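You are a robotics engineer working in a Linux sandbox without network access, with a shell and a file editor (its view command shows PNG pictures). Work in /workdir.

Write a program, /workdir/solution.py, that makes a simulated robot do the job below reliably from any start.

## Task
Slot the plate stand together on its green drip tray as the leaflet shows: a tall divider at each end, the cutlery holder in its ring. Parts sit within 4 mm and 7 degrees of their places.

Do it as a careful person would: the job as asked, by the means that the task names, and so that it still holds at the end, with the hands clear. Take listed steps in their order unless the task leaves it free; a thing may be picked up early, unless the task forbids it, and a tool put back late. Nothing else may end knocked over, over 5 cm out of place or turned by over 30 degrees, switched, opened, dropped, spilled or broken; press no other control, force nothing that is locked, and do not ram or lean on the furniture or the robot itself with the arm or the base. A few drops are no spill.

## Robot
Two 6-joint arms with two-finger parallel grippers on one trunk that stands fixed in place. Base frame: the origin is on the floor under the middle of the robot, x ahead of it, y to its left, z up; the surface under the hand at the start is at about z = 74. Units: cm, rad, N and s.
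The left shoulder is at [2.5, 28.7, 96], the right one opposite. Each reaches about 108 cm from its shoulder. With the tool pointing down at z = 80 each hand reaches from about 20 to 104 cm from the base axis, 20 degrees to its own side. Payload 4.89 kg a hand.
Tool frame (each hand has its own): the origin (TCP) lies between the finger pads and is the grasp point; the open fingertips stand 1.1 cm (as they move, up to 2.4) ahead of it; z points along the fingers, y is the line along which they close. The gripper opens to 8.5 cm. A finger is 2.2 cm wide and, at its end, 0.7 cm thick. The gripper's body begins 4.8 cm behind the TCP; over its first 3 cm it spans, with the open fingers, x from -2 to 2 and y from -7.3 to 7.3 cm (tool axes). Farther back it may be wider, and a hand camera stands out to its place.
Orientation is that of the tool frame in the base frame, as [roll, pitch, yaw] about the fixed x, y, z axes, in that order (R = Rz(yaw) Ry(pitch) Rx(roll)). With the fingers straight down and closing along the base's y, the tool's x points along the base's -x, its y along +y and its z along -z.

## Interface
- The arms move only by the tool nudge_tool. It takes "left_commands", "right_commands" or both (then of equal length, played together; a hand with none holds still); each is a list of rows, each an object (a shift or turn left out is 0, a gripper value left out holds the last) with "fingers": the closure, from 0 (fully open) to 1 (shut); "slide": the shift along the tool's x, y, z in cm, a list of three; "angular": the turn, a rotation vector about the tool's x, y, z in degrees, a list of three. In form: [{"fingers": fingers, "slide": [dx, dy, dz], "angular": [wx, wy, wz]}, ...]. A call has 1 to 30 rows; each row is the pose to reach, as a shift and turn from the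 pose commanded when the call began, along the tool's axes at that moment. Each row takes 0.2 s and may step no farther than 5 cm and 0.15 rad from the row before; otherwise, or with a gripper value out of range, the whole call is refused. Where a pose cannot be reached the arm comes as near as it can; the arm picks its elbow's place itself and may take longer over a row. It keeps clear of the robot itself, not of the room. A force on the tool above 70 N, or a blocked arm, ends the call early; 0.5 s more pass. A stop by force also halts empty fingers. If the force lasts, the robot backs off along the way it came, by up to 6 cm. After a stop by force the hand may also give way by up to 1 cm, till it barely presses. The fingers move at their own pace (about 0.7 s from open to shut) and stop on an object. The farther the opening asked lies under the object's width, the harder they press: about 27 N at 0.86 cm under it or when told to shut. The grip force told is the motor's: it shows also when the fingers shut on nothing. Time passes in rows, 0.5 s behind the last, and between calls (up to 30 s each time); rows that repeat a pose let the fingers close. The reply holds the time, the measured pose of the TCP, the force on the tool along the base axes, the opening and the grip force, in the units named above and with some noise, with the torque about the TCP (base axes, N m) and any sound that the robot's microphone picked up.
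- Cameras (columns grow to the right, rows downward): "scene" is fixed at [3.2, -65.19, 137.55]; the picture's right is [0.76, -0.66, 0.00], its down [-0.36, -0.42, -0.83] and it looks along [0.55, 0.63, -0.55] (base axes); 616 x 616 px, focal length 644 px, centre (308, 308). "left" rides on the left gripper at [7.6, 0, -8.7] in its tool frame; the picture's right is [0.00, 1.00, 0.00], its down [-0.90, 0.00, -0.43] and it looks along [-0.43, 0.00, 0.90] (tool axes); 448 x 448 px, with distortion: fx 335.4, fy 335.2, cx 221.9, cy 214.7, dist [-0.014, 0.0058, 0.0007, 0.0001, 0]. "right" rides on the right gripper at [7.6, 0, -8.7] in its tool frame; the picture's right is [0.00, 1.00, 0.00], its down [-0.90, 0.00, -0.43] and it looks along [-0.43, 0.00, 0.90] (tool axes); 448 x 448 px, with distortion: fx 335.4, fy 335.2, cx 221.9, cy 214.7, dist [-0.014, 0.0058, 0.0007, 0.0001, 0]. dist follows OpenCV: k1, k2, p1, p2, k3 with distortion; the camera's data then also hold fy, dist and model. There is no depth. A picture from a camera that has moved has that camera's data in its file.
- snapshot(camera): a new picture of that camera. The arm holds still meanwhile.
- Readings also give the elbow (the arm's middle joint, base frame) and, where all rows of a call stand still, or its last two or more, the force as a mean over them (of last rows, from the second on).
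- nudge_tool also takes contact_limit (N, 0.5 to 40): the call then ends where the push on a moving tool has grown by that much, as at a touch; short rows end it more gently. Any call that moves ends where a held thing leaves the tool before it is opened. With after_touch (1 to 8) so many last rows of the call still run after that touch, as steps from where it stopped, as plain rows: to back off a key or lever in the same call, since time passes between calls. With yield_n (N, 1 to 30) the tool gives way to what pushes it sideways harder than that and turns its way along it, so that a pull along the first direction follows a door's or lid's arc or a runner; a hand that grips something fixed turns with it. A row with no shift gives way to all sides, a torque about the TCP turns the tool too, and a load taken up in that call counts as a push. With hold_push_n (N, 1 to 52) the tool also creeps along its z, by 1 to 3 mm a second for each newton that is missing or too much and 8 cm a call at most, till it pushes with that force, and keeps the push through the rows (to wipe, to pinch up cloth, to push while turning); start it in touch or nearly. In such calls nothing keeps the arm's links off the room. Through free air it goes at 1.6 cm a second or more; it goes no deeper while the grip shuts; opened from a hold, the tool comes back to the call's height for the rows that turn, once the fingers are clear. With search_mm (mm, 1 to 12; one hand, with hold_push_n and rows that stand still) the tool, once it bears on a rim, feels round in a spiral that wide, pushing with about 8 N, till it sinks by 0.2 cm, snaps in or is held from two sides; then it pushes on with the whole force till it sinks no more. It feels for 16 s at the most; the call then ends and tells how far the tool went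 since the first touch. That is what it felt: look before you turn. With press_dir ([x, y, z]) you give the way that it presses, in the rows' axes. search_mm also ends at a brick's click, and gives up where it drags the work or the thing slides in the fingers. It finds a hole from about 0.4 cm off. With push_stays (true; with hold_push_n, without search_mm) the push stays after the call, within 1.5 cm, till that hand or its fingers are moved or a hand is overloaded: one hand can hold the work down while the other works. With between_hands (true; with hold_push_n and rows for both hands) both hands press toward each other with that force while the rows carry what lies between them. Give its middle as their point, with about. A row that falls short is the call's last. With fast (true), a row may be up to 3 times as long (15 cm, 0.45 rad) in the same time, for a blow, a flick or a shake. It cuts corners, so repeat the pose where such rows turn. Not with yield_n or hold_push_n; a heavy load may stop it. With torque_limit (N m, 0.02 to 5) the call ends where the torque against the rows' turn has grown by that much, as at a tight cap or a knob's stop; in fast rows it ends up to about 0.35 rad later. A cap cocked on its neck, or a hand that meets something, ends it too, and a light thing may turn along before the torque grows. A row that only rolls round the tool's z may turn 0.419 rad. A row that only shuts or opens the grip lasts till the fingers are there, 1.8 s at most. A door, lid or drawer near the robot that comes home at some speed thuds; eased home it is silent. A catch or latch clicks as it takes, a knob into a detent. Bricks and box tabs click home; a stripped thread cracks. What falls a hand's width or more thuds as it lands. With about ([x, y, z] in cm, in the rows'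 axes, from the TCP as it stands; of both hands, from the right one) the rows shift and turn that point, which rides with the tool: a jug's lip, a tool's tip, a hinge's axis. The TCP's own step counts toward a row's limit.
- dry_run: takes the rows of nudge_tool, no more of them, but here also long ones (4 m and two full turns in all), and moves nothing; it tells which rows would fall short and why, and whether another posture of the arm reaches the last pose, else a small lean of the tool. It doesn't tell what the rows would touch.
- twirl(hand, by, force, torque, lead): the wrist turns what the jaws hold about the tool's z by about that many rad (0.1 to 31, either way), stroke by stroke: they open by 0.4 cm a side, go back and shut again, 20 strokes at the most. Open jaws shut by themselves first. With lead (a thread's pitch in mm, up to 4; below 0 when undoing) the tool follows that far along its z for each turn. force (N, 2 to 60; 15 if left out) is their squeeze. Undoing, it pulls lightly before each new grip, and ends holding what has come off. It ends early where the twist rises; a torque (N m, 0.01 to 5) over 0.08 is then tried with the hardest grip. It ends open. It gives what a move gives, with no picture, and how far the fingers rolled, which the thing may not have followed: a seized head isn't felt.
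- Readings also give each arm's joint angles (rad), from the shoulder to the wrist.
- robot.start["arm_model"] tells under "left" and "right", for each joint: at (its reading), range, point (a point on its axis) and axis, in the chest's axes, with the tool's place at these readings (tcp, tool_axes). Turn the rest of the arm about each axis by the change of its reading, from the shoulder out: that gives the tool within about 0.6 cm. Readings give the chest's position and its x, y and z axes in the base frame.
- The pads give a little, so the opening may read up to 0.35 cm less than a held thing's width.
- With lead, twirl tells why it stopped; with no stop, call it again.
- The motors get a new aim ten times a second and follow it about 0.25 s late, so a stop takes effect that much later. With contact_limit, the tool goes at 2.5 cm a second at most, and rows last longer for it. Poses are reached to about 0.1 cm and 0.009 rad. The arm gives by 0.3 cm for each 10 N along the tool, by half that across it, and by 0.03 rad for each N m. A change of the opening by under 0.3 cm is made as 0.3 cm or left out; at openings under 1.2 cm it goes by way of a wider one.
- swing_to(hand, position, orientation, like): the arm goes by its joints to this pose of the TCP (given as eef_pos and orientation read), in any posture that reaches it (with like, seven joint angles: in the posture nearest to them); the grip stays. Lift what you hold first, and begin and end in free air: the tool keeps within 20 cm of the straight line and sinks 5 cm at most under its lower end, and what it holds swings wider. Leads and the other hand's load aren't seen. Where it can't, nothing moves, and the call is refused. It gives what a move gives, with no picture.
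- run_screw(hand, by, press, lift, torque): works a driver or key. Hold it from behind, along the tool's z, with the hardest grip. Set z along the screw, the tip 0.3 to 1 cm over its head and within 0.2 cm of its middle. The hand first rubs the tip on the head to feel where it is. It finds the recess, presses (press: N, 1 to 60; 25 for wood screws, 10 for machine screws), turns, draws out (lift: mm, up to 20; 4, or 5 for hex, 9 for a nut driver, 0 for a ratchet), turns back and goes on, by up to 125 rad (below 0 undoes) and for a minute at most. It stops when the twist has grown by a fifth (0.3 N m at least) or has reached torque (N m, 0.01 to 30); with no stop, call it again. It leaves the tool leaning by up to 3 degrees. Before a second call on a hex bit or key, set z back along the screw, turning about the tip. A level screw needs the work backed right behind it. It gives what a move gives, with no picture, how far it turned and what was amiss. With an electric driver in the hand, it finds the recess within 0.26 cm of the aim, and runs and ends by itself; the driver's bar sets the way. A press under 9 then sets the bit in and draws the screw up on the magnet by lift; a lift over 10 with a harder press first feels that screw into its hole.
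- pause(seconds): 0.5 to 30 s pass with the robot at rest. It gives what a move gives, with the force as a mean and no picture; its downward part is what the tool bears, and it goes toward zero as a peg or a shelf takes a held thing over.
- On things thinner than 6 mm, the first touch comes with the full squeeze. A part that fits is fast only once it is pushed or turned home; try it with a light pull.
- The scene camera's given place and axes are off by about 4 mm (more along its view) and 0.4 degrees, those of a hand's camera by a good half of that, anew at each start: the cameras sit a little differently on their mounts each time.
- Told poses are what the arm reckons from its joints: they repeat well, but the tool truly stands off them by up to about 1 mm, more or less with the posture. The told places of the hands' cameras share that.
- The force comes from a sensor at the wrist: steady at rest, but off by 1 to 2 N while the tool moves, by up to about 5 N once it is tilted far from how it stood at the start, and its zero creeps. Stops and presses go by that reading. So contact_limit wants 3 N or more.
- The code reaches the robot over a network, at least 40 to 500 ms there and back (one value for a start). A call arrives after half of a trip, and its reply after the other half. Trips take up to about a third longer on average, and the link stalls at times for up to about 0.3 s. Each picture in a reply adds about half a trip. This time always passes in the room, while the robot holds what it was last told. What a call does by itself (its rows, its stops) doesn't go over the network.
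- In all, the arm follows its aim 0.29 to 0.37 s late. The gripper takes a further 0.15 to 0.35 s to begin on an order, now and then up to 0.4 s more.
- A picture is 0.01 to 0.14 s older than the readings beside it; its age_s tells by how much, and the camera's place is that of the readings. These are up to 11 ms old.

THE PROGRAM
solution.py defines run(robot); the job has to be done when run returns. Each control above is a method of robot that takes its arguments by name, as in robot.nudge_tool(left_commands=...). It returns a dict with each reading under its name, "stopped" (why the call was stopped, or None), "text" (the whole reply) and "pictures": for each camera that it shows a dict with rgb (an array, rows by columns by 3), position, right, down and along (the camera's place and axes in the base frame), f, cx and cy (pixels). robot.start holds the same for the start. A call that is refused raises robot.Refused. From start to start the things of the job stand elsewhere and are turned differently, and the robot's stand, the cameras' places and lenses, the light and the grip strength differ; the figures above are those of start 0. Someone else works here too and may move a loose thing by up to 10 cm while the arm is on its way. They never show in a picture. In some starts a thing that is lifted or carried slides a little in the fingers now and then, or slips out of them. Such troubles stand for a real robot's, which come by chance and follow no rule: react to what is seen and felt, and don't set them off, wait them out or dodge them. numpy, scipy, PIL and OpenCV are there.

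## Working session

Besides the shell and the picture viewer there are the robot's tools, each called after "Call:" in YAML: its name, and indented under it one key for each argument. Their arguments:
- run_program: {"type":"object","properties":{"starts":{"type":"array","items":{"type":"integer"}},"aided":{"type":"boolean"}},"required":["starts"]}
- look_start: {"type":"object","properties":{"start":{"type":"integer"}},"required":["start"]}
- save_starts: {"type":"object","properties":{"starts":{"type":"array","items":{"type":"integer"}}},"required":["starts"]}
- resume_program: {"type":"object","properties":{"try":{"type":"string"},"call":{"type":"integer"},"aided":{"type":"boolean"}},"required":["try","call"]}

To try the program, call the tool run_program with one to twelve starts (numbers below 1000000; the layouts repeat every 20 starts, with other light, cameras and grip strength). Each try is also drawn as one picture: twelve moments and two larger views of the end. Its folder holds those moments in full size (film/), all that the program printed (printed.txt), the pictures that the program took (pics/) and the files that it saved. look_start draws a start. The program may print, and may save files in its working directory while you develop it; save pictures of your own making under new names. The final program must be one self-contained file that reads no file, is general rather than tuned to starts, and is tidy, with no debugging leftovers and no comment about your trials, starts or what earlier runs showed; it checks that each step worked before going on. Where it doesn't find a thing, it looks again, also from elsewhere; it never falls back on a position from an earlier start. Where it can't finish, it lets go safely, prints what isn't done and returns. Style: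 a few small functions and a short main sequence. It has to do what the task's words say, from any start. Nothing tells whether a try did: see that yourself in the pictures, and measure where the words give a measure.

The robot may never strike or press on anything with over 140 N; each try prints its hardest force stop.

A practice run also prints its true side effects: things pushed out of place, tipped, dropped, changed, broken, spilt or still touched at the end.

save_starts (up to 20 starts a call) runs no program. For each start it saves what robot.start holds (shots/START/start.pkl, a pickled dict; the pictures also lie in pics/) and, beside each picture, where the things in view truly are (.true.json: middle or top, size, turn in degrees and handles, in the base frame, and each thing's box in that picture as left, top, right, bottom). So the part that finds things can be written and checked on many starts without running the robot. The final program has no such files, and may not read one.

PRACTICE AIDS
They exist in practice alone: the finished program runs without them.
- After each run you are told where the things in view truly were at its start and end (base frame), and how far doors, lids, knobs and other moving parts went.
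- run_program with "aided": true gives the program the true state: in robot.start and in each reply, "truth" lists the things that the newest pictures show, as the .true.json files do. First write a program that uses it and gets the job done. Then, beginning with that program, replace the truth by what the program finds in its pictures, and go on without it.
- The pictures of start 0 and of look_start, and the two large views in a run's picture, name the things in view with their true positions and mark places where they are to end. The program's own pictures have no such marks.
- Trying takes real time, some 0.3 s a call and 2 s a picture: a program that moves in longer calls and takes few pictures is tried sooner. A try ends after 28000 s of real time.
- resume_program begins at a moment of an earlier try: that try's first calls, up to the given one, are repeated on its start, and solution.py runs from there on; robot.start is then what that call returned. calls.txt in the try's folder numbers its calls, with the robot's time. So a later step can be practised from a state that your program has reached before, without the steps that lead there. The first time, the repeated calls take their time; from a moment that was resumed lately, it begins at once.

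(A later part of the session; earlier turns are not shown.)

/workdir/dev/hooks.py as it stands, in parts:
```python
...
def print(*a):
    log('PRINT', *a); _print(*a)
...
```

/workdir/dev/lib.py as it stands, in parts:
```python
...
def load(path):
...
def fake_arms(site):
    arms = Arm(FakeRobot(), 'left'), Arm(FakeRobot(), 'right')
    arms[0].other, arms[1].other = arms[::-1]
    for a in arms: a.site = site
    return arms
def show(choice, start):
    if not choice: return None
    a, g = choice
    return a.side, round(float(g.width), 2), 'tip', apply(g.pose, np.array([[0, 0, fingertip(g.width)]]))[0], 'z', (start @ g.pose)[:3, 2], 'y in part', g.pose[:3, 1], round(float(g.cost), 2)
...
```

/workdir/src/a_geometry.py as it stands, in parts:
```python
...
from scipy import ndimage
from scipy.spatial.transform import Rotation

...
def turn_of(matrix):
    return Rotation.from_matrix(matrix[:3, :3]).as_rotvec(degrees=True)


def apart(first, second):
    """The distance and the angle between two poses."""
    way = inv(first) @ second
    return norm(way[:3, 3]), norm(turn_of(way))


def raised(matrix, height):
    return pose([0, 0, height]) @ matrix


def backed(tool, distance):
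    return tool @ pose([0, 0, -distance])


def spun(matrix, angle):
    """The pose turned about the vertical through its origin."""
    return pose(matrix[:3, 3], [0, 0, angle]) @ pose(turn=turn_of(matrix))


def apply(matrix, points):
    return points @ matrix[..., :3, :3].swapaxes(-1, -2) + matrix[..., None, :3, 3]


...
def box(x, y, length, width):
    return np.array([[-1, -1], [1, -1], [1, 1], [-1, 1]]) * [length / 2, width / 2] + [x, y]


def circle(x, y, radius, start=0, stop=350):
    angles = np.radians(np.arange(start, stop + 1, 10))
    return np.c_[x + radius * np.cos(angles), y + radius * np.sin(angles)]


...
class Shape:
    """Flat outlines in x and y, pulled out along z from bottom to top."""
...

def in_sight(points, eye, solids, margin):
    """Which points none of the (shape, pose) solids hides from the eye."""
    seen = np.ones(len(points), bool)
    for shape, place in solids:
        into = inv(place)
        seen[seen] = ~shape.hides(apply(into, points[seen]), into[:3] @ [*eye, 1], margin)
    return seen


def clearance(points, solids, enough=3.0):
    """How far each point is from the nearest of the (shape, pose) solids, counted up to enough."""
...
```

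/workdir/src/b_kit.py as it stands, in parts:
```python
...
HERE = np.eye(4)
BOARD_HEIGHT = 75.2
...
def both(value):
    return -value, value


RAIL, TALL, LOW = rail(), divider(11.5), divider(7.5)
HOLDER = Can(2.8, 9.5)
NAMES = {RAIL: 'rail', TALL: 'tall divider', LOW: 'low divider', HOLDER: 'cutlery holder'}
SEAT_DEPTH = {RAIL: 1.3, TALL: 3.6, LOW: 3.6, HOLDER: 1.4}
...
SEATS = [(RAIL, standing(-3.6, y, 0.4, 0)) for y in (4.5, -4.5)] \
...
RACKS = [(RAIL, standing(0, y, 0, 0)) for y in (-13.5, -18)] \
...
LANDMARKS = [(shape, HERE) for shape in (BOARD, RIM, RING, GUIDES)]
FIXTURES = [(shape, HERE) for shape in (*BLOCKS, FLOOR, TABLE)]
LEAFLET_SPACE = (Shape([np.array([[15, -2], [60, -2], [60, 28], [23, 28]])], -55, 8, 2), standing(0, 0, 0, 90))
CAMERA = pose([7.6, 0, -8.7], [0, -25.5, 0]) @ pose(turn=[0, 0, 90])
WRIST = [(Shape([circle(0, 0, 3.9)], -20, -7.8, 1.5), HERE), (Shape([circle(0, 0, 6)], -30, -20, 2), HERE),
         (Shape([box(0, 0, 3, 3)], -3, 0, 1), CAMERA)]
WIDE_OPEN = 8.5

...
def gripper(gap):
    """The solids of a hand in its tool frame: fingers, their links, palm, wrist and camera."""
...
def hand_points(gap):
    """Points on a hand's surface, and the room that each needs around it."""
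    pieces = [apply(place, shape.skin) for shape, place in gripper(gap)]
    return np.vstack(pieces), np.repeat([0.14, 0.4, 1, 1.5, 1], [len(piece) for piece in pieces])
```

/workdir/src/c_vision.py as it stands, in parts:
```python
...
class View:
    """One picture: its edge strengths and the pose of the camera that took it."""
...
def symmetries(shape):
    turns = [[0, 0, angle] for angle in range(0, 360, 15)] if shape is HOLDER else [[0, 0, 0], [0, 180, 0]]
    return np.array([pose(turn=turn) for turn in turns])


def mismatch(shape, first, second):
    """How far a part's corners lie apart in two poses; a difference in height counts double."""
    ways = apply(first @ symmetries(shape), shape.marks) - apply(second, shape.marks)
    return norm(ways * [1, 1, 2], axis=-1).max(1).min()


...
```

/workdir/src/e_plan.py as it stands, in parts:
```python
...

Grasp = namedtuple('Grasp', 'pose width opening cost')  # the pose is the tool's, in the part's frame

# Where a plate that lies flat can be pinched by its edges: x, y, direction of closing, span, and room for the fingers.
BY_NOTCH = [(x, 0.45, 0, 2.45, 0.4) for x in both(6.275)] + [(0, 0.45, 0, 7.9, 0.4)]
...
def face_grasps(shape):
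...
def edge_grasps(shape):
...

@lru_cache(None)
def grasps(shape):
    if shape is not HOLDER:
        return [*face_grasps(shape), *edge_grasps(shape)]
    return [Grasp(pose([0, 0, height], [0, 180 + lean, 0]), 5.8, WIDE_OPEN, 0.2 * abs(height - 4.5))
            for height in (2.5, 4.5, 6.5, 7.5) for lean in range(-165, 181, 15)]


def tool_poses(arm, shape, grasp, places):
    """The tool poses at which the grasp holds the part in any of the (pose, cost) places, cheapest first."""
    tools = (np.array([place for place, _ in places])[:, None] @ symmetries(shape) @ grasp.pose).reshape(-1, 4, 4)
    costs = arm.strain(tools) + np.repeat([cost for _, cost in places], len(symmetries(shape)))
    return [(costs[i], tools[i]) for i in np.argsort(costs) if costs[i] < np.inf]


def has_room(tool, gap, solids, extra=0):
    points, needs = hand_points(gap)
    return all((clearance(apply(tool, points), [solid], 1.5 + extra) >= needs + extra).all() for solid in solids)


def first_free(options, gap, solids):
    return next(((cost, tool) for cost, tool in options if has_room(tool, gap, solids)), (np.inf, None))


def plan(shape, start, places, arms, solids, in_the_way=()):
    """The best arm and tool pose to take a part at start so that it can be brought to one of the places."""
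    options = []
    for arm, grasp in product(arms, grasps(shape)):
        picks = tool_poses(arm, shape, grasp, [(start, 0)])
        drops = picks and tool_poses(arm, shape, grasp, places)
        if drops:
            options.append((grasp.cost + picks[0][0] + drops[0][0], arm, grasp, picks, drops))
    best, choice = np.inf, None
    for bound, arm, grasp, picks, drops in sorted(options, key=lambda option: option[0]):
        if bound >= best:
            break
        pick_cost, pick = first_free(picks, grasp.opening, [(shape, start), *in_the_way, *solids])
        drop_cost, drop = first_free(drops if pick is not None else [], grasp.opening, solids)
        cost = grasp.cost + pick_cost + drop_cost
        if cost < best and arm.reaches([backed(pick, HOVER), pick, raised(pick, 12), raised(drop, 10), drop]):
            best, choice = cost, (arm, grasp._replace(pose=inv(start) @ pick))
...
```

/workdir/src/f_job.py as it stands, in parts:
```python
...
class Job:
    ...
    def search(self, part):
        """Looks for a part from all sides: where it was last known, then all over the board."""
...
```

```bash
cd /workdir; sed -n '269,275p' runs/015_start7/calls.txt | cut -c1-400; sed -n '/^\[268 /,/^\[290 /p' runs/015_start7/log.txt | cut -c1-200
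```

```text
269 460.3 s nudge_tool
270 461.7 s nudge_tool
271 462.3 s dry_run
272 467.6 s nudge_tool
273 472.8 s nudge_tool
274 474.1 s nudge_tool
275 474.7 s dry_run
[268 455s]    best low divider n=2 views=3 ev=196 share=0.90 moved [ 0.02 -0.03  0.05] 0.6deg ERR [0.   0.19 0.  ] yaw -90.0 tilt 0 
[268 455s] ===== low divider [-2.1  0.   1.2]
[271 462s] plan low divider ('right', 'w', 0.8, 'tip', array([-0. ,  3.9, -0. ]), 'z', array([-0., -0., -1.]), 'x', array([ 0., -1.,  0.]), 0.2) 0.3s
[272 468s] PRINT the right hand was held up on its way; trying again
[275 474s] plan low divider ('right', 'w', 0.8, 'tip', array([-0. ,  3.9, -0. ]), 'z', array([-0., -0., -1.]), 'x', array([ 0., -1.,  0.]), 0.2) 0.3s
[278 481s]    best low divider n=1 views=1 ev=40 share=0.91 moved [ 0.03 -0.07  0.  ] 0.2deg ERR [-0.07  0.17 -0.03] yaw -90.0 tilt 0 
[281 489s]    drop plan True 16.1
[284 496s]    note {'heard': 'thud'}
[284 496s] DROP low divider [-19.5   -1.53  14.39] [69. 69. 69.]
[286 499s] PRINT the low divider slipped out of the right hand; trying again
[309 529s]    best low divider n=13 views=6 ev=339 share=0.71 moved [-4.19  0.29  2.18] 180.0deg ERR [0.17 0.19 0.02] yaw -90.0 tilt 36 
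[309 529s] detect low divider 6 views [-25.19  -1.71   2.18] [ 95. -95. -48.] ERR [0.17 0.19 0.02] yaw -90.0 tilt 36 3.4s
[312 537s] plan low divider ('right', 'w', 0.8, 'tip', array([6. , 0.9, 0. ]), 'z', array([ 0.39,  0.74, -0.54]), 'x', array([ 0.44, -0.67, -0.6 ]), 4.84) 1.2s
[315 545s]    best low divider n=1 views=1 ev=28 share=0.84 moved [-0.18  0.19  0.  ] 0.5deg ERR [0.34 0.37 0.02] yaw -90.0 tilt 36 
[326 567s]    best low divider n=6 views=2 ev=76 share=0.81 moved [-0.01 -0.29 -0.33] 0.3deg ERR [ 0.06  0.02 -0.17] yaw -90.0 tilt 0 
[332 580s]    withdraw right part at [-2.13  0.02  3.01] gap 0.8
[343 593s]    best low divider n=2 views=3 ev=181 share=0.88 moved [0.01 0.01 0.04] 0.2deg ERR [ 0.04  0.09 -0.01] yaw -90.0 tilt 0 
[343 593s] ===== low divider [-5.1  0.   1.2]
[346 599s] plan low divider ('left', 'w', 0.8, 'tip', array([-0. ,  3.9, -0. ]), 'z', array([ 0., -0., -1.]), 'x', array([ 0., -1.,  0.]), 0.2) 0.3s
[348 602s]    best low divider n=1 views=1 ev=42 share=0.95 moved [0.09 0.23 0.  ] 0.2deg ERR [ 0.18  0.09 -0.03] yaw -90.0 tilt 0 
[352 612s]    drop plan True 43.0
[360 625s]    best low divider n=6 views=2 ev=64 share=0.69 moved [-0.06 -0.18  0.11] 0.4deg ERR [ 0.08  0.1  -0.03] yaw -90.0 tilt 0 
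[363 633s] DROP low divider [-5.15  0.05  6.39] [70. 69. 69.]
[365 636s] PRINT the low divider slipped out of the left hand; trying again
[389 668s]    best low divider n=13 views=6 ev=366 share=0.90 moved [-0.06  0.01  0.02] 0.3deg ERR [ 0.08  0.16 -0.03] yaw -90.0 tilt 0 
[389 668s] detect low divider 6 views [-5.16  0.01  1.22] [69. 70. 69.] ERR [ 0.08  0.16 -0.03] yaw -90.0 tilt 0 3.4s
[389 668s] ===== low divider [-8.1  0.   1.2]
[393 678s] plan low divider ('left', 'w', 0.8, 'tip', array([-0. ,  3.9,  0. ]), 'z', array([ 0., -0., -1.]), 'x', array([-0., -1.,  0.]), 0.2) 0.4s
[396 683s]    best low divider n=1 views=1 ev=51 share=0.91 moved [0.04 0.2  0.  ] 0.1deg ERR [ 0.21  0.05 -0.03] yaw -90.0 tilt 0 
[400 692s]    drop plan True 29.3
[403 700s]    note {'heard': 'thud'}
[403 700s] DROP low divider [-10.58  -0.12  14.36] [69. 70. 70.]
[405 703s] PRINT the low divider slipped out of the left hand; trying again
[427 732s]    best low divider n=13 views=6 ev=133 share=0.52 moved [ 2.95 26.22  4.03] 154.5deg ERR [24.32  3.54 -2.94] yaw -90.0 tilt 0 
[427 732s] detect low divider 6 views [-8.15 26.22  5.23] [ -2. -84. 151.] ERR [24.32  3.54 -2.94] yaw -90.0 tilt 0 3.2s
[429 741s] plan low divider None 0.5s
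[429 741s] plan low divider None 0.9s
[429 741s] PRINT neither hand can get at the low divider; trying again
[439 756s]    best low divider n=12 views=3 ev=126 share=0.54 moved [-0.2  -1.74 -2.84] 3.0deg ERR [26.86  2.8   3.24] yaw -90.0 tilt 0 REJECTED
[439 756s] detect low divider 3 views None  1.8s
[457 776s]    best low divider n=12 views=6 ev=124 share=0.45 moved [-0.67  0.36 -0.07] 178.5deg ERR [24.11  3.43 -2.69] yaw -90.0 tilt 0 REJECTED
[457 776s] detect low divider 6 views None  3.4s
[475 800s]    best low divider n=12 views=6 ev=125 share=0.52 moved [-0.15  0.91  1.06] 175.4deg ERR [24.05  1.04  2.86] yaw -90.0 tilt 0 REJECTED
[475 800s] detect low divider 6 views None  2.4s
[496 828s]    best low divider n=12 views=6 ev=323 share=0.83 moved [ 10.98 -29.05  -0.54] 160.9deg ERR [0.2  0.09 0.1 ] yaw -89.0 tilt 0 
[496 828s] detect low divider 6 views [-15.07  -0.37   4.94] [ 70. -69. -69.] ERR [0.2  0.09 0.1 ] yaw -89.0 tilt 0 3.0s
[498 836s] plan low divider None 1.4s
[498 836s] plan low divider None 1.4s
[498 836s] PRINT neither hand can get at the low divider; trying again
[517 862s]    best low divider n=12 views=6 ev=266 share=0.76 moved [ -6.21 -22.25   5.45] 101.9deg ERR [ 0.06  0.17 -0.05] yaw -89.0 tilt 0 
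[517 862s] detect low divider 6 views [-15.16  -0.5    4.79] [69. 70. 70.] ERR [ 0.06  0.17 -0.05] yaw -89.0 tilt 0 3.0s
[519 871s] plan low divider None 1.4s
[519 871s] plan low divider None 1.4s
[519 871s] PRINT neither hand can get at the low divider; trying again
[541 901s]    best low divider n=12 views=6 ev=284 share=0.78 moved [ -7.49 -26.3   -0.64] 152.9deg ERR [ 0.09  0.17 -0.05] yaw -89.0 tilt 0 
[541 901s] detect low divider 6 views [-15.16  -0.48   4.8 ] [69. 70. 70.] ERR [ 0.09  0.17 -0.05] yaw -89.0 tilt 0 3.0s
[543 910s] plan low divider None 1.4s
[543 910s] plan low divider None 1.4s
[543 910s] PRINT neither hand can get at the low divider; trying again
[564 939s]    best low divider n=12 views=6 ev=288 share=0.79 moved [  5.11 -23.9    5.42] 103.1deg ERR [ 0.06  0.17 -0.05] yaw -89.0 tilt 0 
[564 939s] detect low divider 6 views [-15.16  -0.49   4.79] [69. 70. 70.] ERR [ 0.06  0.17 -0.05] yaw -89.0 tilt 0 2.9s
[566 948s] plan low divider None 1.4s
[566 948s] plan low divider None 1.4s
[566 948s] PRINT neither hand can get at the low divider; trying again
[586 975s]    best low divider n=12 views=6 ev=283 share=0.79 moved [ -6.82 -26.24  -0.93] 159.0deg ERR [ 0.1   0.16 -0.03] yaw -89.0 tilt 0 
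[586 975s] detect low divider 6 views [-15.15  -0.48   4.81] [ 69. -69. -69.] ERR [ 0.1   0.16 -0.03] yaw -89.0 tilt 0 3.0s
[586 975s] PRINT FAILED a low divider could not be seated
[586 975s] PRINT Giving up: a low divider could not be seated
[588 984s] PRINT Not in place: low divider, low divider, cutlery holder
[588 984s] cpu 74.576104397
```

```bash
cd /workdir; python -c "import scipy,numpy,cv2,sys;print(scipy.__version__,numpy.__version__,cv2.__version__,sys.version)"; grep -h "best.*n=1[2-9] " runs/01[2-5]_*/log.txt | python -c "
import sys,re,numpy as np
rows=[]
for l in sys.stdin:
    m=re.search(r'best (\w+).*views=(\d+) ev=(-?\d+) share=([\d.]+).*ERR \[(.*?)\]',l)
    if m: rows.append((m[1],int(m[2]),int(m[3]),float(m[4]),np.linalg.norm([float(x) for x in m[5].split()])))
for name in ('rail','tall','low','cutlery'):
    g=sorted((r[3],r[2]) for r in rows if r[0]==name and r[4]<0.6); b=sorted(((r[3],r[2],round(float(r[4]),1)) for r in rows if r[0]==name and r[4]>=0.6),reverse=True)
    print(name,len(g),'good worst',g[:6],'min ev',min((x[1] for x in g),default=0),'bad',len(b),b[:8])
"; grep -h -B3 "slipped" runs/00[89]_*/log.txt runs/01[0-4]_*/log.txt | grep -v dry | cut -c1-170 | head -50
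```

```text
1.16.1 2.3.5 4.12.0 3.13.15 (main, Aug  5 2026, 12:25:43) [GCC 15.3.0]
rail 16 good worst [(0.69, 515), (0.73, 559), (0.74, 721), (0.74, 725), (0.76, 694), (0.77, 778)] min ev 515 bad 0 []
tall 13 good worst [(0.73, 417), (0.74, 426), (0.75, 379), (0.77, 494), (0.78, 504), (0.78, 537)] min ev 379 bad 8 [(0.56, 208, 25.9), (0.56, 154, 26.0), (0.56, 151, 25.9), (0.55, 199, 25.9), (0.5, 78, 23.5), (0.47, 141, 29.4), (0.44, 108, 9.7), (0.26, -33, 33.3)]
low 18 good worst [(0.71, 339), (0.76, 266), (0.78, 284), (0.79, 283), (0.79, 288), (0.81, 303)] min ev 266 bad 4 [(0.54, 126, 27.2), (0.52, 133, 24.8), (0.52, 125, 24.2), (0.45, 124, 24.5)]
cutlery 20 good worst [(0.64, 185), (0.67, 209), (0.67, 223), (0.68, 185), (0.68, 212), (0.68, 263)] min ev 175 bad 0 []
  File "solution.py", line 599, in move
    freely = self.send(rows + rows[-1:], **guard)
  File "solution.py", line 585, in send
    raise Trouble(f'the {NAMES[part.shape]} slipped out of the {arm.side} hand')
<run_path>.Trouble: the cutlery holder slipped out of the right hand
--
[52 74s] plan rail ('right', 'w', 1.0, 'tip', array([0. , 0.8, 0. ]), 'z', array([-0.,  0., -1.]), 'x', array([ 1.,  0., -0.]), 0.05) 0.2s
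[55 80s]    best rail n=1 views=1 ev=68 share=0.82 moved [ 0.05  0.02 -0.  ] 0.1deg ERR [ 0.06  0.07 -0.08] yaw -90.0 tilt 0 
[60 92s]    note {'stopped': 'stopped in row 5 (right hand): the held thing left the tool; the commanded pose is now the measured one', 'stopped in row 5 (right hand)': '
[60 92s] PRINT the rail slipped out of the right hand; trying againgrep: runs/00[89]_*/log.txt: No such file or directory
```

```bash
cd /workdir; cp -r src src_v1; python - <<'E'
import re
def sub(path, old, new):
    s = open(path).read(); assert s.count(old) == 1, (path, old, s.count(old)); open(path, 'w').write(s.replace(old, new))
sub('src/a_geometry.py', "from scipy.spatial.transform import Rotation", "from scipy.spatial import KDTree\nfrom scipy.spatial.transform import Rotation")
sub('src/a_geometry.py', '''def spun(matrix, angle):
    """The pose turned about the vertical through its origin."""
    return pose(matrix[:3, 3], [0, 0, angle]) @ pose(turn=turn_of(matrix))


''', '')
sub('src/a_geometry.py', '''def in_sight(points''', '''class Balls(Shape):
    """A string of equal balls."""

    def __init__(self, centres, radius):
        self.centres, self.radius = KDTree(centres), radius
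        self.low, self.high = centres.min(0) - radius, centres.max(0) + radius
        self.middle = (self.low + self.high) / 2

    def distance(self, points):
        return self.centres.query(points)[0] - self.radius


def in_sight(points''')
sub('src/b_kit.py', '''WRIST = [(Shape([circle(0, 0, 3.9)], -20, -7.8, 1.5), HERE), (Shape([circle(0, 0, 6)], -30, -20, 2), HERE),
         (Shape([box(0, 0, 3, 3)], -3, 0, 1), CAMERA)]
''', '''WRIST = [(Shape([circle(0, 0, 3.9)], -20, -7.8, 1.5), HERE), (Shape([box(0, 0, 3, 3)], -3, 0, 1), CAMERA)]
''')
sub('src/b_kit.py', "[0.14, 0.4, 1, 1.5, 1]", "[0.14, 0.4, 1, 1]")
E
cat > src/d_arm.py <<'E'
# ---------------------------------------------------------------- moving

HOVER = 7.5  # how far back from a grasp the hand waits
UPPER_ARM, FOREARM, WRIST_OFFSET, WRIST_LINK, HAND_LENGTH, ARM_RADIUS = 42.5, 39.2, 13.4, 10, 24.2, 6
HANGING = Rotation.from_euler('y', np.pi)


class Trouble(Exception):
    """A step didn't work out; it may on another try."""


class OutOfReach(Trouble):
    """An arm can't get to a pose, though it has touched nothing."""


class Part:
    """A loose part: where it was last known, whether that is in doubt, and the arm and grasp that hold it."""

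    def __init__(self, shape, place, doubtful=False):
        self.shape, self.pose, self.doubtful, self.arm, self.grasp = shape, place, doubtful, None, None
        self.misses = []  # tool poses from which it could not be taken

    def nearest(self, places):
        """The one among the (shape, pose) places in which the part sits, if any."""
        near = (place for shape, place in places if shape is self.shape and mismatch(shape, place, self.pose) < 1.2)
        return next(near, None)

    def seen_at(self, place):
        self.doubtful = place is None
        if not self.doubtful:
            self.pose = place
            seat = self.nearest(SEATS)
            self.pose = place if seat is None else seat

    @property
    def seated(self):
        return any(self.pose is seat for _, seat in SEATS)

    @property
    def racked(self):
        return self.nearest(RACKS) is not None


class Linkage:
    """The geometry of an arm, for arrays of tool poses in the tray's frame."""

    def __init__(self, shoulder):
        self.shoulder, self.sign, self.site = shoulder, np.sign(shoulder[1]), pose([0, 0, BOARD_HEIGHT])

    def solve(self, tools):
        """The arm's bearing and the hand's pitch, swing and twist in rad, then the two ends of the wrist's link.

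        The ends are complex numbers in the upright plane of the arm: how far out and up from the shoulder.
        """
        tools = self.site @ tools.reshape(-1, 4, 4)
        x, y, z = ((tools @ [0, 0, -HAND_LENGTH, 1])[:, :3] - self.shoulder).T
        out = np.sqrt(np.maximum(x * x + y * y - WRIST_OFFSET ** 2, 1))
        bearing = np.arctan2(y, x) + self.sign * np.arctan2(WRIST_OFFSET, out)
        hand = Rotation.from_euler('z', -bearing[:, None]) * Rotation.from_matrix(tools[:, :3, :3]) * HANGING
        angles = np.c_[bearing, hand.as_euler('YXZ')]
        return angles, out + 1j * z - WRIST_LINK * np.exp(-1j * angles[:, 1]), out + 1j * z

    def strain(self, tools):
        """How awkward the tool poses are: stretched, tilted or twisted; infinite where the arm can't take them."""
        angles, knuckle, wrist = self.solve(tools)
        span, tilt = np.abs(knuckle), np.arccos(-tools[..., 2, 2].clip(-1, 1))
        cost = 0.01 * (span - 25) + 0.3 * np.maximum(span - 76, 0) + 0.6 * (tilt + tilt ** 2) + 0.1 * angles[:, 3] ** 2
        possible = (span > 25) & (span < 81) & (wrist.real > 25) & (np.abs(angles) < [1.3, 1.7, 1.2, 2.85]).all(1)
        return np.where(possible, cost, np.inf)

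    def bones(self, tools):
        """Points along the middle of the arm, from the elbow to the wrist."""
        angles, knuckle, wrist = self.solve(tools)
        cosine = (np.abs(knuckle) ** 2 + UPPER_ARM ** 2 - FOREARM ** 2) / (2 * UPPER_ARM * np.abs(knuckle))
        elbow = UPPER_ARM * np.exp(1j * (np.angle(knuckle) + np.arccos(cosine.clip(-1, 1))))
        joints = []
        for joint, inward in ((elbow, 0), (knuckle, 0), (knuckle, WRIST_OFFSET), (wrist, WRIST_OFFSET)):
            level = (joint.real - 1j * self.sign * inward) * np.exp(1j * angles[:, 0])
            joints.append(np.c_[level.real, level.imag, joint.imag] + self.shoulder)
        return apply(inv(self.site), np.linspace(joints[:-1], joints[1:], 8).reshape(-1, 3))

    def sweep(self, start, goal, spacing):
        """Tool poses along a straight line, on which the joints of the wrist turn evenly."""
        first, last = self.solve(np.array([start, goal]))[0]
        count = int(max(apart(start, goal)[0] / spacing, np.abs(last - first).sum() / 0.14)) + 2
        tools, angles = np.linspace(start, goal, count), np.linspace(first, last, count)
        turns = Rotation.from_euler('z', angles[:, :1]) * Rotation.from_euler('YXZ', angles[:, 1:]) * HANGING
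        tools[:, :3, :3] = self.site[:3, :3].T @ turns.as_matrix()
        return tools

    def vantage(self, target, heading, slant, distance):
        """The tool pose that points the camera at the target; the heading counts from straight ahead, inward."""
        at = pose(apply(self.site, np.array([target]))[0], [0, 0, -self.sign * heading]) @ pose(turn=[0, 180 - slant, 0])
        return inv(self.site) @ at @ pose([-3, 0, -distance], [0, 0, 90]) @ inv(CAMERA)


class Arm(Linkage):
    """One arm, steered in the tray's frame."""

    def __init__(self, robot, side):
        super().__init__(np.add(robot.start['chest position'], robot.start['arm_model'][side]['point'][0]))
        self.robot, self.side, self.mount, self.load, self.other = robot, side, HERE, None, None
        self.read(robot.start)
        self.aim, self.stopped = self.told, None

    def read(self, reply):
        turn = Rotation.from_euler('xyz', reply[self.side + '_orientation']).as_rotvec(degrees=True)
        self.told, self.gap = pose(reply[self.side + '_eef_pos'], turn), round(reply[self.side + '_finger_gap'], 1)
        if self.load:
            self.load.pose = self.pose @ inv(self.load.grasp.pose)

    @property
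    def pose(self):
        return inv(self.site) @ self.told

    def solids(self, at=None):
        at = self.pose if at is None else at
        return [(shape, at @ place) for shape, place in gripper(self.gap)] + [(Balls(self.bones(at), ARM_RADIUS), HERE)]

    def look(self):
        picture = self.robot.snapshot(camera=self.side)['pictures'][self.side]
        return View(picture, self, self.solids()[:2] + self.other.solids())

    def send(self, rows, **guard):
        """Plays the rows and tells whether they ran freely; raises Trouble if either hand has lost its load."""
        reply = self.robot.nudge_tool(**{self.side + '_commands': rows}, **guard)
        for arm in (self, self.other):
            arm.read(reply)
        self.stopped = reply['stopped']
        if self.stopped:
            self.aim = self.told
        for arm in (self, self.other):
            if arm.load and abs(arm.gap - arm.load.grasp.width) > 0.45:
                part, self.aim = arm.unload(), self.told
                raise Trouble(f'the {NAMES[part.shape]} slipped out of the {arm.side} hand')
        return not self.stopped

    def unload(self):
        part, self.load = self.load, None
        part.arm, part.doubtful = None, True
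        return part

    def grip(self, gap):
        return self.send([dict(fingers=1 - gap / WIDE_OPEN)])

    def is_at(self, goal, slack=0.08):
        distance, angle = apart(goal, self.pose)
        return distance < slack and angle < 8 * slack

    def move(self, goal, gap=None, step=4, **guard):
        """Goes straight to the goal; tells whether the hand got there."""
        fingers = {} if gap is None else dict(fingers=1 - gap / WIDE_OPEN)
        path = self.sweep(inv(self.site) @ self.aim, goal, step)[1:]
        for leg in np.array_split(path, len(path) // 23 + 1):
            ways = inv(self.aim) @ self.site @ leg
            rows = [dict(slide=way[:3, 3].tolist(), angular=turn_of(way).tolist(), **fingers) for way in ways]
            if self.send(rows + rows[-1:], **guard) and not self.is_at(leg[-1]):
                self.send([dict(slide=[0, 0, 0])])
            self.aim = self.site @ leg[-1] if self.is_at(leg[-1]) and not self.stopped else self.told
            if self.stopped or not self.is_at(leg[-1], 0.5):
                return False
        return True

    def go(self, goal, **how):
        if not self.move(goal, **how):
            raise (Trouble if self.stopped else OutOfReach)(f'the {self.side} hand was held up on its way')

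    def settle(self, goal):
        if not self.is_at(goal, 0.06):
            self.go(goal)

    def withdraw(self, grasp):
        self.grip(grasp.opening)
        self.go(backed(self.pose, HOVER), step=1.5)

    def feel_down(self):
        """Feels round for the hole under the load, and pushes the load gently into it."""
        self.send([dict(slide=[0, 0, 0])], hold_push_n=8, search_mm=4, press_dir=(-self.told[2, :3]).tolist())
        self.aim = self.told


E
python - <<'E'
exec(open('/workdir/dev/lib.py').read())
import pickle
for s in (0,5):
    d=pickle.load(open(f'/workdir/shots/{s}/start.pkl','rb'))
    class R: start=d
    for side in ('left','right'):
        a=Arm(R,side)
        print(side,a.solve(a.pose)[0],d[side+'_joint angles'],apply(a.site,a.bones(a.pose))[[0,1,2,-1]].ravel(),d[side+'_elbow'], a.strain(a.pose))
E
```

```text
left [[-0.26 -0.   -0.    0.26]] [0.258, 0.157, 0.0, 1.792, 1.948, 1.571, 0.258] [ 12.41  40.31 137.98  47.62  30.98 123.51  44.19  18.03 123.51  53.86  15.47 123.51] [12.3, 39.63, 137.99] [0.27]
right [[ 0.05  0.   -0.   -0.05]] [0.047, 0.066, 0.0, 1.747, 1.815, 1.571, 0.047] [  8.84 -41.85 138.4   46.83 -40.04 128.93  46.19 -26.65 128.93  56.18 -26.18 128.93] [8.81, -41.19, 138.39] [0.28]
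left [[ 0.05 -0.   -0.   -0.04]] [-0.044, 0.265, 0.0, 1.443, 1.71, 1.571, -0.045] [ 17.13  42.51 137.    55.92  44.27 131.61  56.53  30.88 131.61  66.52  31.33 131.62] [17.19, 41.82, 137.0] [0.36]
right [[-0.05  0.    0.    0.05]] [-0.051, 0.148, 0.0, 1.543, 1.693, 1.569, -0.051] [ 12.32 -42.31 138.02  51.19 -44.31 133.28  51.87 -30.93 133.28  61.86 -31.44 133.28] [12.43, -41.59, 137.99] [0.34]
```

```bash
cd /workdir; python - <<'E'
s = open('src/e_plan.py').read()
i = s.index('@lru_cache(None)\ndef grasps(shape):')
s = s[:i] + '''@lru_cache(None)
def grasps(shape):
    """All the ways to hold a part, the best first."""
    if shape is HOLDER:
        found = [Grasp(pose([0, 0, height], [0, 180 + lean, 0]), 5.8, WIDE_OPEN, 0.2 * abs(height - 4.5))
                 for height in (2.5, 4.5, 6.5, 7.5) for lean in range(-165, 181, 15)]
    else:
        found = [*face_grasps(shape), *edge_grasps(shape)]
    return sorted((grasp for grasp in found if hand_fits(grasp.pose, grasp.opening, [(shape, HERE)])),
                  key=lambda grasp: grasp.cost)


def hand_fits(tool, gap, solids, extra=0):
    points, needs = hand_points(gap)
    points = apply(tool, points)
    return all((clearance(points, [solid], 1.5 + extra) >= needs + extra).all() for solid in solids)


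def has_room(arm, tool, gap, solids, extra=0):
    return hand_fits(tool, gap, solids, extra) and clearance(arm.bones(tool), solids, 10).min() > ARM_RADIUS + 0.2 + extra


def tool_poses(arm, shape, grasp, places):
    """The tool poses, with their costs, at which the grasp holds the part in any of the (pose, cost) places."""
    tools = (np.array([place for place, _ in places])[:, None] @ symmetries(shape) @ grasp.pose).reshape(-1, 4, 4)
    costs = arm.strain(np.vstack([tools, raised(tools, 10)])).reshape(2, -1).mean(0)
    costs += np.repeat([cost for _, cost in places], len(symmetries(shape)))
    return [(costs[i], tools[i]) for i in np.argsort(costs) if costs[i] < np.inf]


def first_free(arm, options, gap, solids):
    return next(((cost, tool) for cost, tool in options if has_room(arm, tool, gap, solids)), (np.inf, None))


def plan(arm, part, start, places, solids, in_the_way=()):
    """The best grasp in which the arm can take a part at start and bring it to one of the places."""
    best = Plan(np.inf, arm, None)
    for grasp in grasps(part.shape):
        if grasp.cost >= best.cost:
            break
        picks = tool_poses(arm, part.shape, grasp, [(start, grasp.cost)])
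        picks = [(cost, tool) for cost, tool in picks if cost < best.cost]
        cost, pick = first_free(arm, picks, grasp.opening, [*in_the_way, *solids[::-1]])
        if pick is not None:
            cost += 3 * sum(np.less(apart(pick, miss), (2, 15)).all() for miss in part.misses)
            drops = [option for option in tool_poses(arm, part.shape, grasp, places) if cost + option[0] < best.cost]
            cost += first_free(arm, drops, grasp.opening, solids)[0]
            if cost < best.cost:
                best = Plan(cost, arm, grasp._replace(pose=inv(start) @ pick))
    return best


def seat_places(shape, seat, spare=0):
    """A seat, and the heights from which a part slides home in it where the hand has no room to follow."""
    return [(raised(seat, rise), 0.3 * rise) for rise in np.arange(0, SEAT_DEPTH[shape] - 0.7 - spare, 0.2)]


@lru_cache(None)
def offers(shape, sign):
    """Poses, in the base frame, in which a hand can hold a part out with its top towards the other hand."""
    upright = pose(turn=[0 if shape is HOLDER else 90, 0, 0]) @ pose(-shape.middle)
    return [(pose([58, 0, 102], [0, 0, heading]) @ pose(turn=[sign * lean, 0, 0]) @ pose(turn=[0, 0, spin]) @ upright,
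             0.02 * lean + 0.01 * abs(heading))
            for lean, heading, spin in product((25, 45, 65, 85), (0, *both(30)), range(0, 180, 30))]


def meeting_places(arm, shape):
    return [(inv(arm.site) @ place, cost) for place, cost in offers(shape, arm.sign)]


def route(arm, goal, body, solids, overhead):
    """The lowest way up, across and down on which the arm and the body (points in the tool frame) stay clear."""
    def is_clear(start, end, around, margin):
        tools = arm.sweep(start, end, 2)
        return clearance(arm.bones(tools), around, 10).min() > ARM_RADIUS \\
            and all(clearance(apply(tool, body), around, 2).min() > margin for tool in tools)
    for height in np.arange(min(arm.pose[2, 3], goal[2, 3]), 50, 0.8):
        up, over = (raised(end, max(height - end[2, 3], 0)) for end in (arm.pose, goal))
        if is_clear(up, over, solids + overhead, 1.6) and is_clear(arm.pose, up, overhead, 0) \\
                and is_clear(over, goal, overhead, 0):
            return up, over
    raise OutOfReach(f'the {arm.side} hand found no clear way')


'''
s = s.replace("# the pose is the tool's, in the part's frame\n", "# the pose is the tool's, in the part's frame\nPlan = namedtuple('Plan', 'cost arm grasp')\n")
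open('src/e_plan.py', 'w').write(s)
E
cat > dev/t_over.py <<'E'
exec(open('/workdir/dev/lib.py').read())
import time
site = pose([float(sys.argv[1]), float(sys.argv[2]), 75.2], [0, 0, -90])
arms = fake_arms(site)
for sh in (RAIL, TALL, LOW, HOLDER): 
    t=time.time(); print(NAMES[sh], len(grasps(sh)), time.time()-t)
# normal picks
state = [p for p in RACKS] + [(HOLDER, pose([20, -14, 0]))]
for k, (shape, seat) in enumerate(SEATS):
    i = next(i for i, (s, p) in enumerate(state) if s is shape and not any(p is q for _, q in SEATS))
    solids = state[:i] + state[i+1:] + LANDMARKS + FIXTURES + [LEAFLET_SPACE]
    t = time.time()
    best = min((plan(a, Part(shape, state[i][1]), state[i][1], seat_places(shape, seat, 0.45), solids) for a in arms), key=lambda p: p.cost)
    print(NAMES[shape], round(best.cost, 2), show(best[1:], state[i][1]) if best.grasp else None, f'{time.time()-t:.1f}s')
    state[i] = (shape, seat)
E
python dev/t_over.py 78.8 -17; python dev/t_over.py 58.8 3 | tail -n +5 | cut -c1-60
```

```text
rail 2508 0.4015161991119385
tall divider 1474 0.244110107421875
low divider 1762 0.2879524230957031
cutlery holder 51 0.01106882095336914
rail 1.2 ('right', 1.0, 'tip', array([ 0. ,  0.8, -0. ]), 'z', array([ 0., -0., -1.]), 'y in part', array([0., 0., 1.]), 0.05) 0.5s
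rail 1.06 ('right', 1.0, 'tip', array([0. , 0.8, 0. ]), 'z', array([ 0., -0., -1.]), 'y in part', array([0., 0., 1.]), 0.05) 0.1s
tall divider 1.22 ('right', 0.8, 'tip', array([0. , 6.9, 0. ]), 'z', array([ 0.,  0., -1.]), 'y in part', array([ 0.,  0., -1.]), 0.3) 0.3s
tall divider 1.14 ('right', 0.8, 'tip', array([0. , 6.9, 0. ]), 'z', array([ 0.,  0., -1.]), 'y in part', array([ 0.,  0., -1.]), 0.3) 0.3s
low divider 3.21 ('right', 0.8, 'tip', array([ 0. ,  5.4, -0. ]), 'z', array([ 0.,  0., -1.]), 'y in part', array([ 0.,  0., -1.]), 1.55) 2.0s
low divider 1.77 ('right', 0.8, 'tip', array([ 0. ,  3.9, -0. ]), 'z', array([ 0.,  0., -1.]), 'y in part', array([ 0.,  0., -1.]), 0.2) 0.7s
low divider 1.53 ('right', 0.8, 'tip', array([-0. ,  3.9, -0. ]), 'z', array([ 0.  ,  0.14, -0.99]), 'y in part', array([ 0.,  0., -1.]), 0.39) 0.4s
low divider 1.87 ('right', 0.8, 'tip', array([-0. ,  3.9, -0. ]), 'z', array([ 0.  ,  0.14, -0.99]), 'y in part', array([ 0.,  0., -1.]), 0.39) 0.3s
low divider 2.17 ('left', 0.8, 'tip', array([-0. ,  3.9, -0. ]), 'z', array([ 0.  ,  0.14, -0.99]), 'y in part', array([ 0.,  0., -1.]), 0.39) 0.5s
low divider 3.65 ('left', 0.8, 'tip', array([-0. ,  5.4, -0. ]), 'z', array([ 0.  ,  0.14, -0.99]), 'y in part', array([ 0.,  0., -1.]), 1.74) 3.2s
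cutlery holder 1.15 ('right', 5.8, 'tip', array([0.  , 0.  , 4.55]), 'z', array([ 0.,  0., -1.]), 'y in part', array([-0.97,  0.26,  0.  ]), 0.4) 0.2s
rail 0.83 ('left', 1.0, 'tip', array([ 0. ,  0.8, -0. ]), 'z
rail 0.7 ('left', 1.0, 'tip', array([ 0. ,  0.8, -0. ]), 'z'
tall divider 1.07 ('right', 0.8, 'tip', array([0. , 6.9, 0. 
tall divider 0.89 ('right', 0.8, 'tip', array([0. , 6.9, 0. 
low divider 2.79 ('left', 0.8, 'tip', array([ 0. ,  5.4, -0.
low divider 1.1 ('left', 0.8, 'tip', array([ 0. ,  3.9, -0. 
low divider 0.71 ('left', 0.8, 'tip', array([ 0. ,  3.9, -0.
low divider 0.68 ('left', 0.8, 'tip', array([ 0. ,  3.9, -0.
low divider 0.96 ('left', 0.8, 'tip', array([ 0. ,  3.9, -0.
low divider 2.67 ('left', 0.8, 'tip', array([ 0. ,  5.4, -0.
cutlery holder 0.85 ('right', 5.8, 'tip', array([-0.  ,  0. 
```

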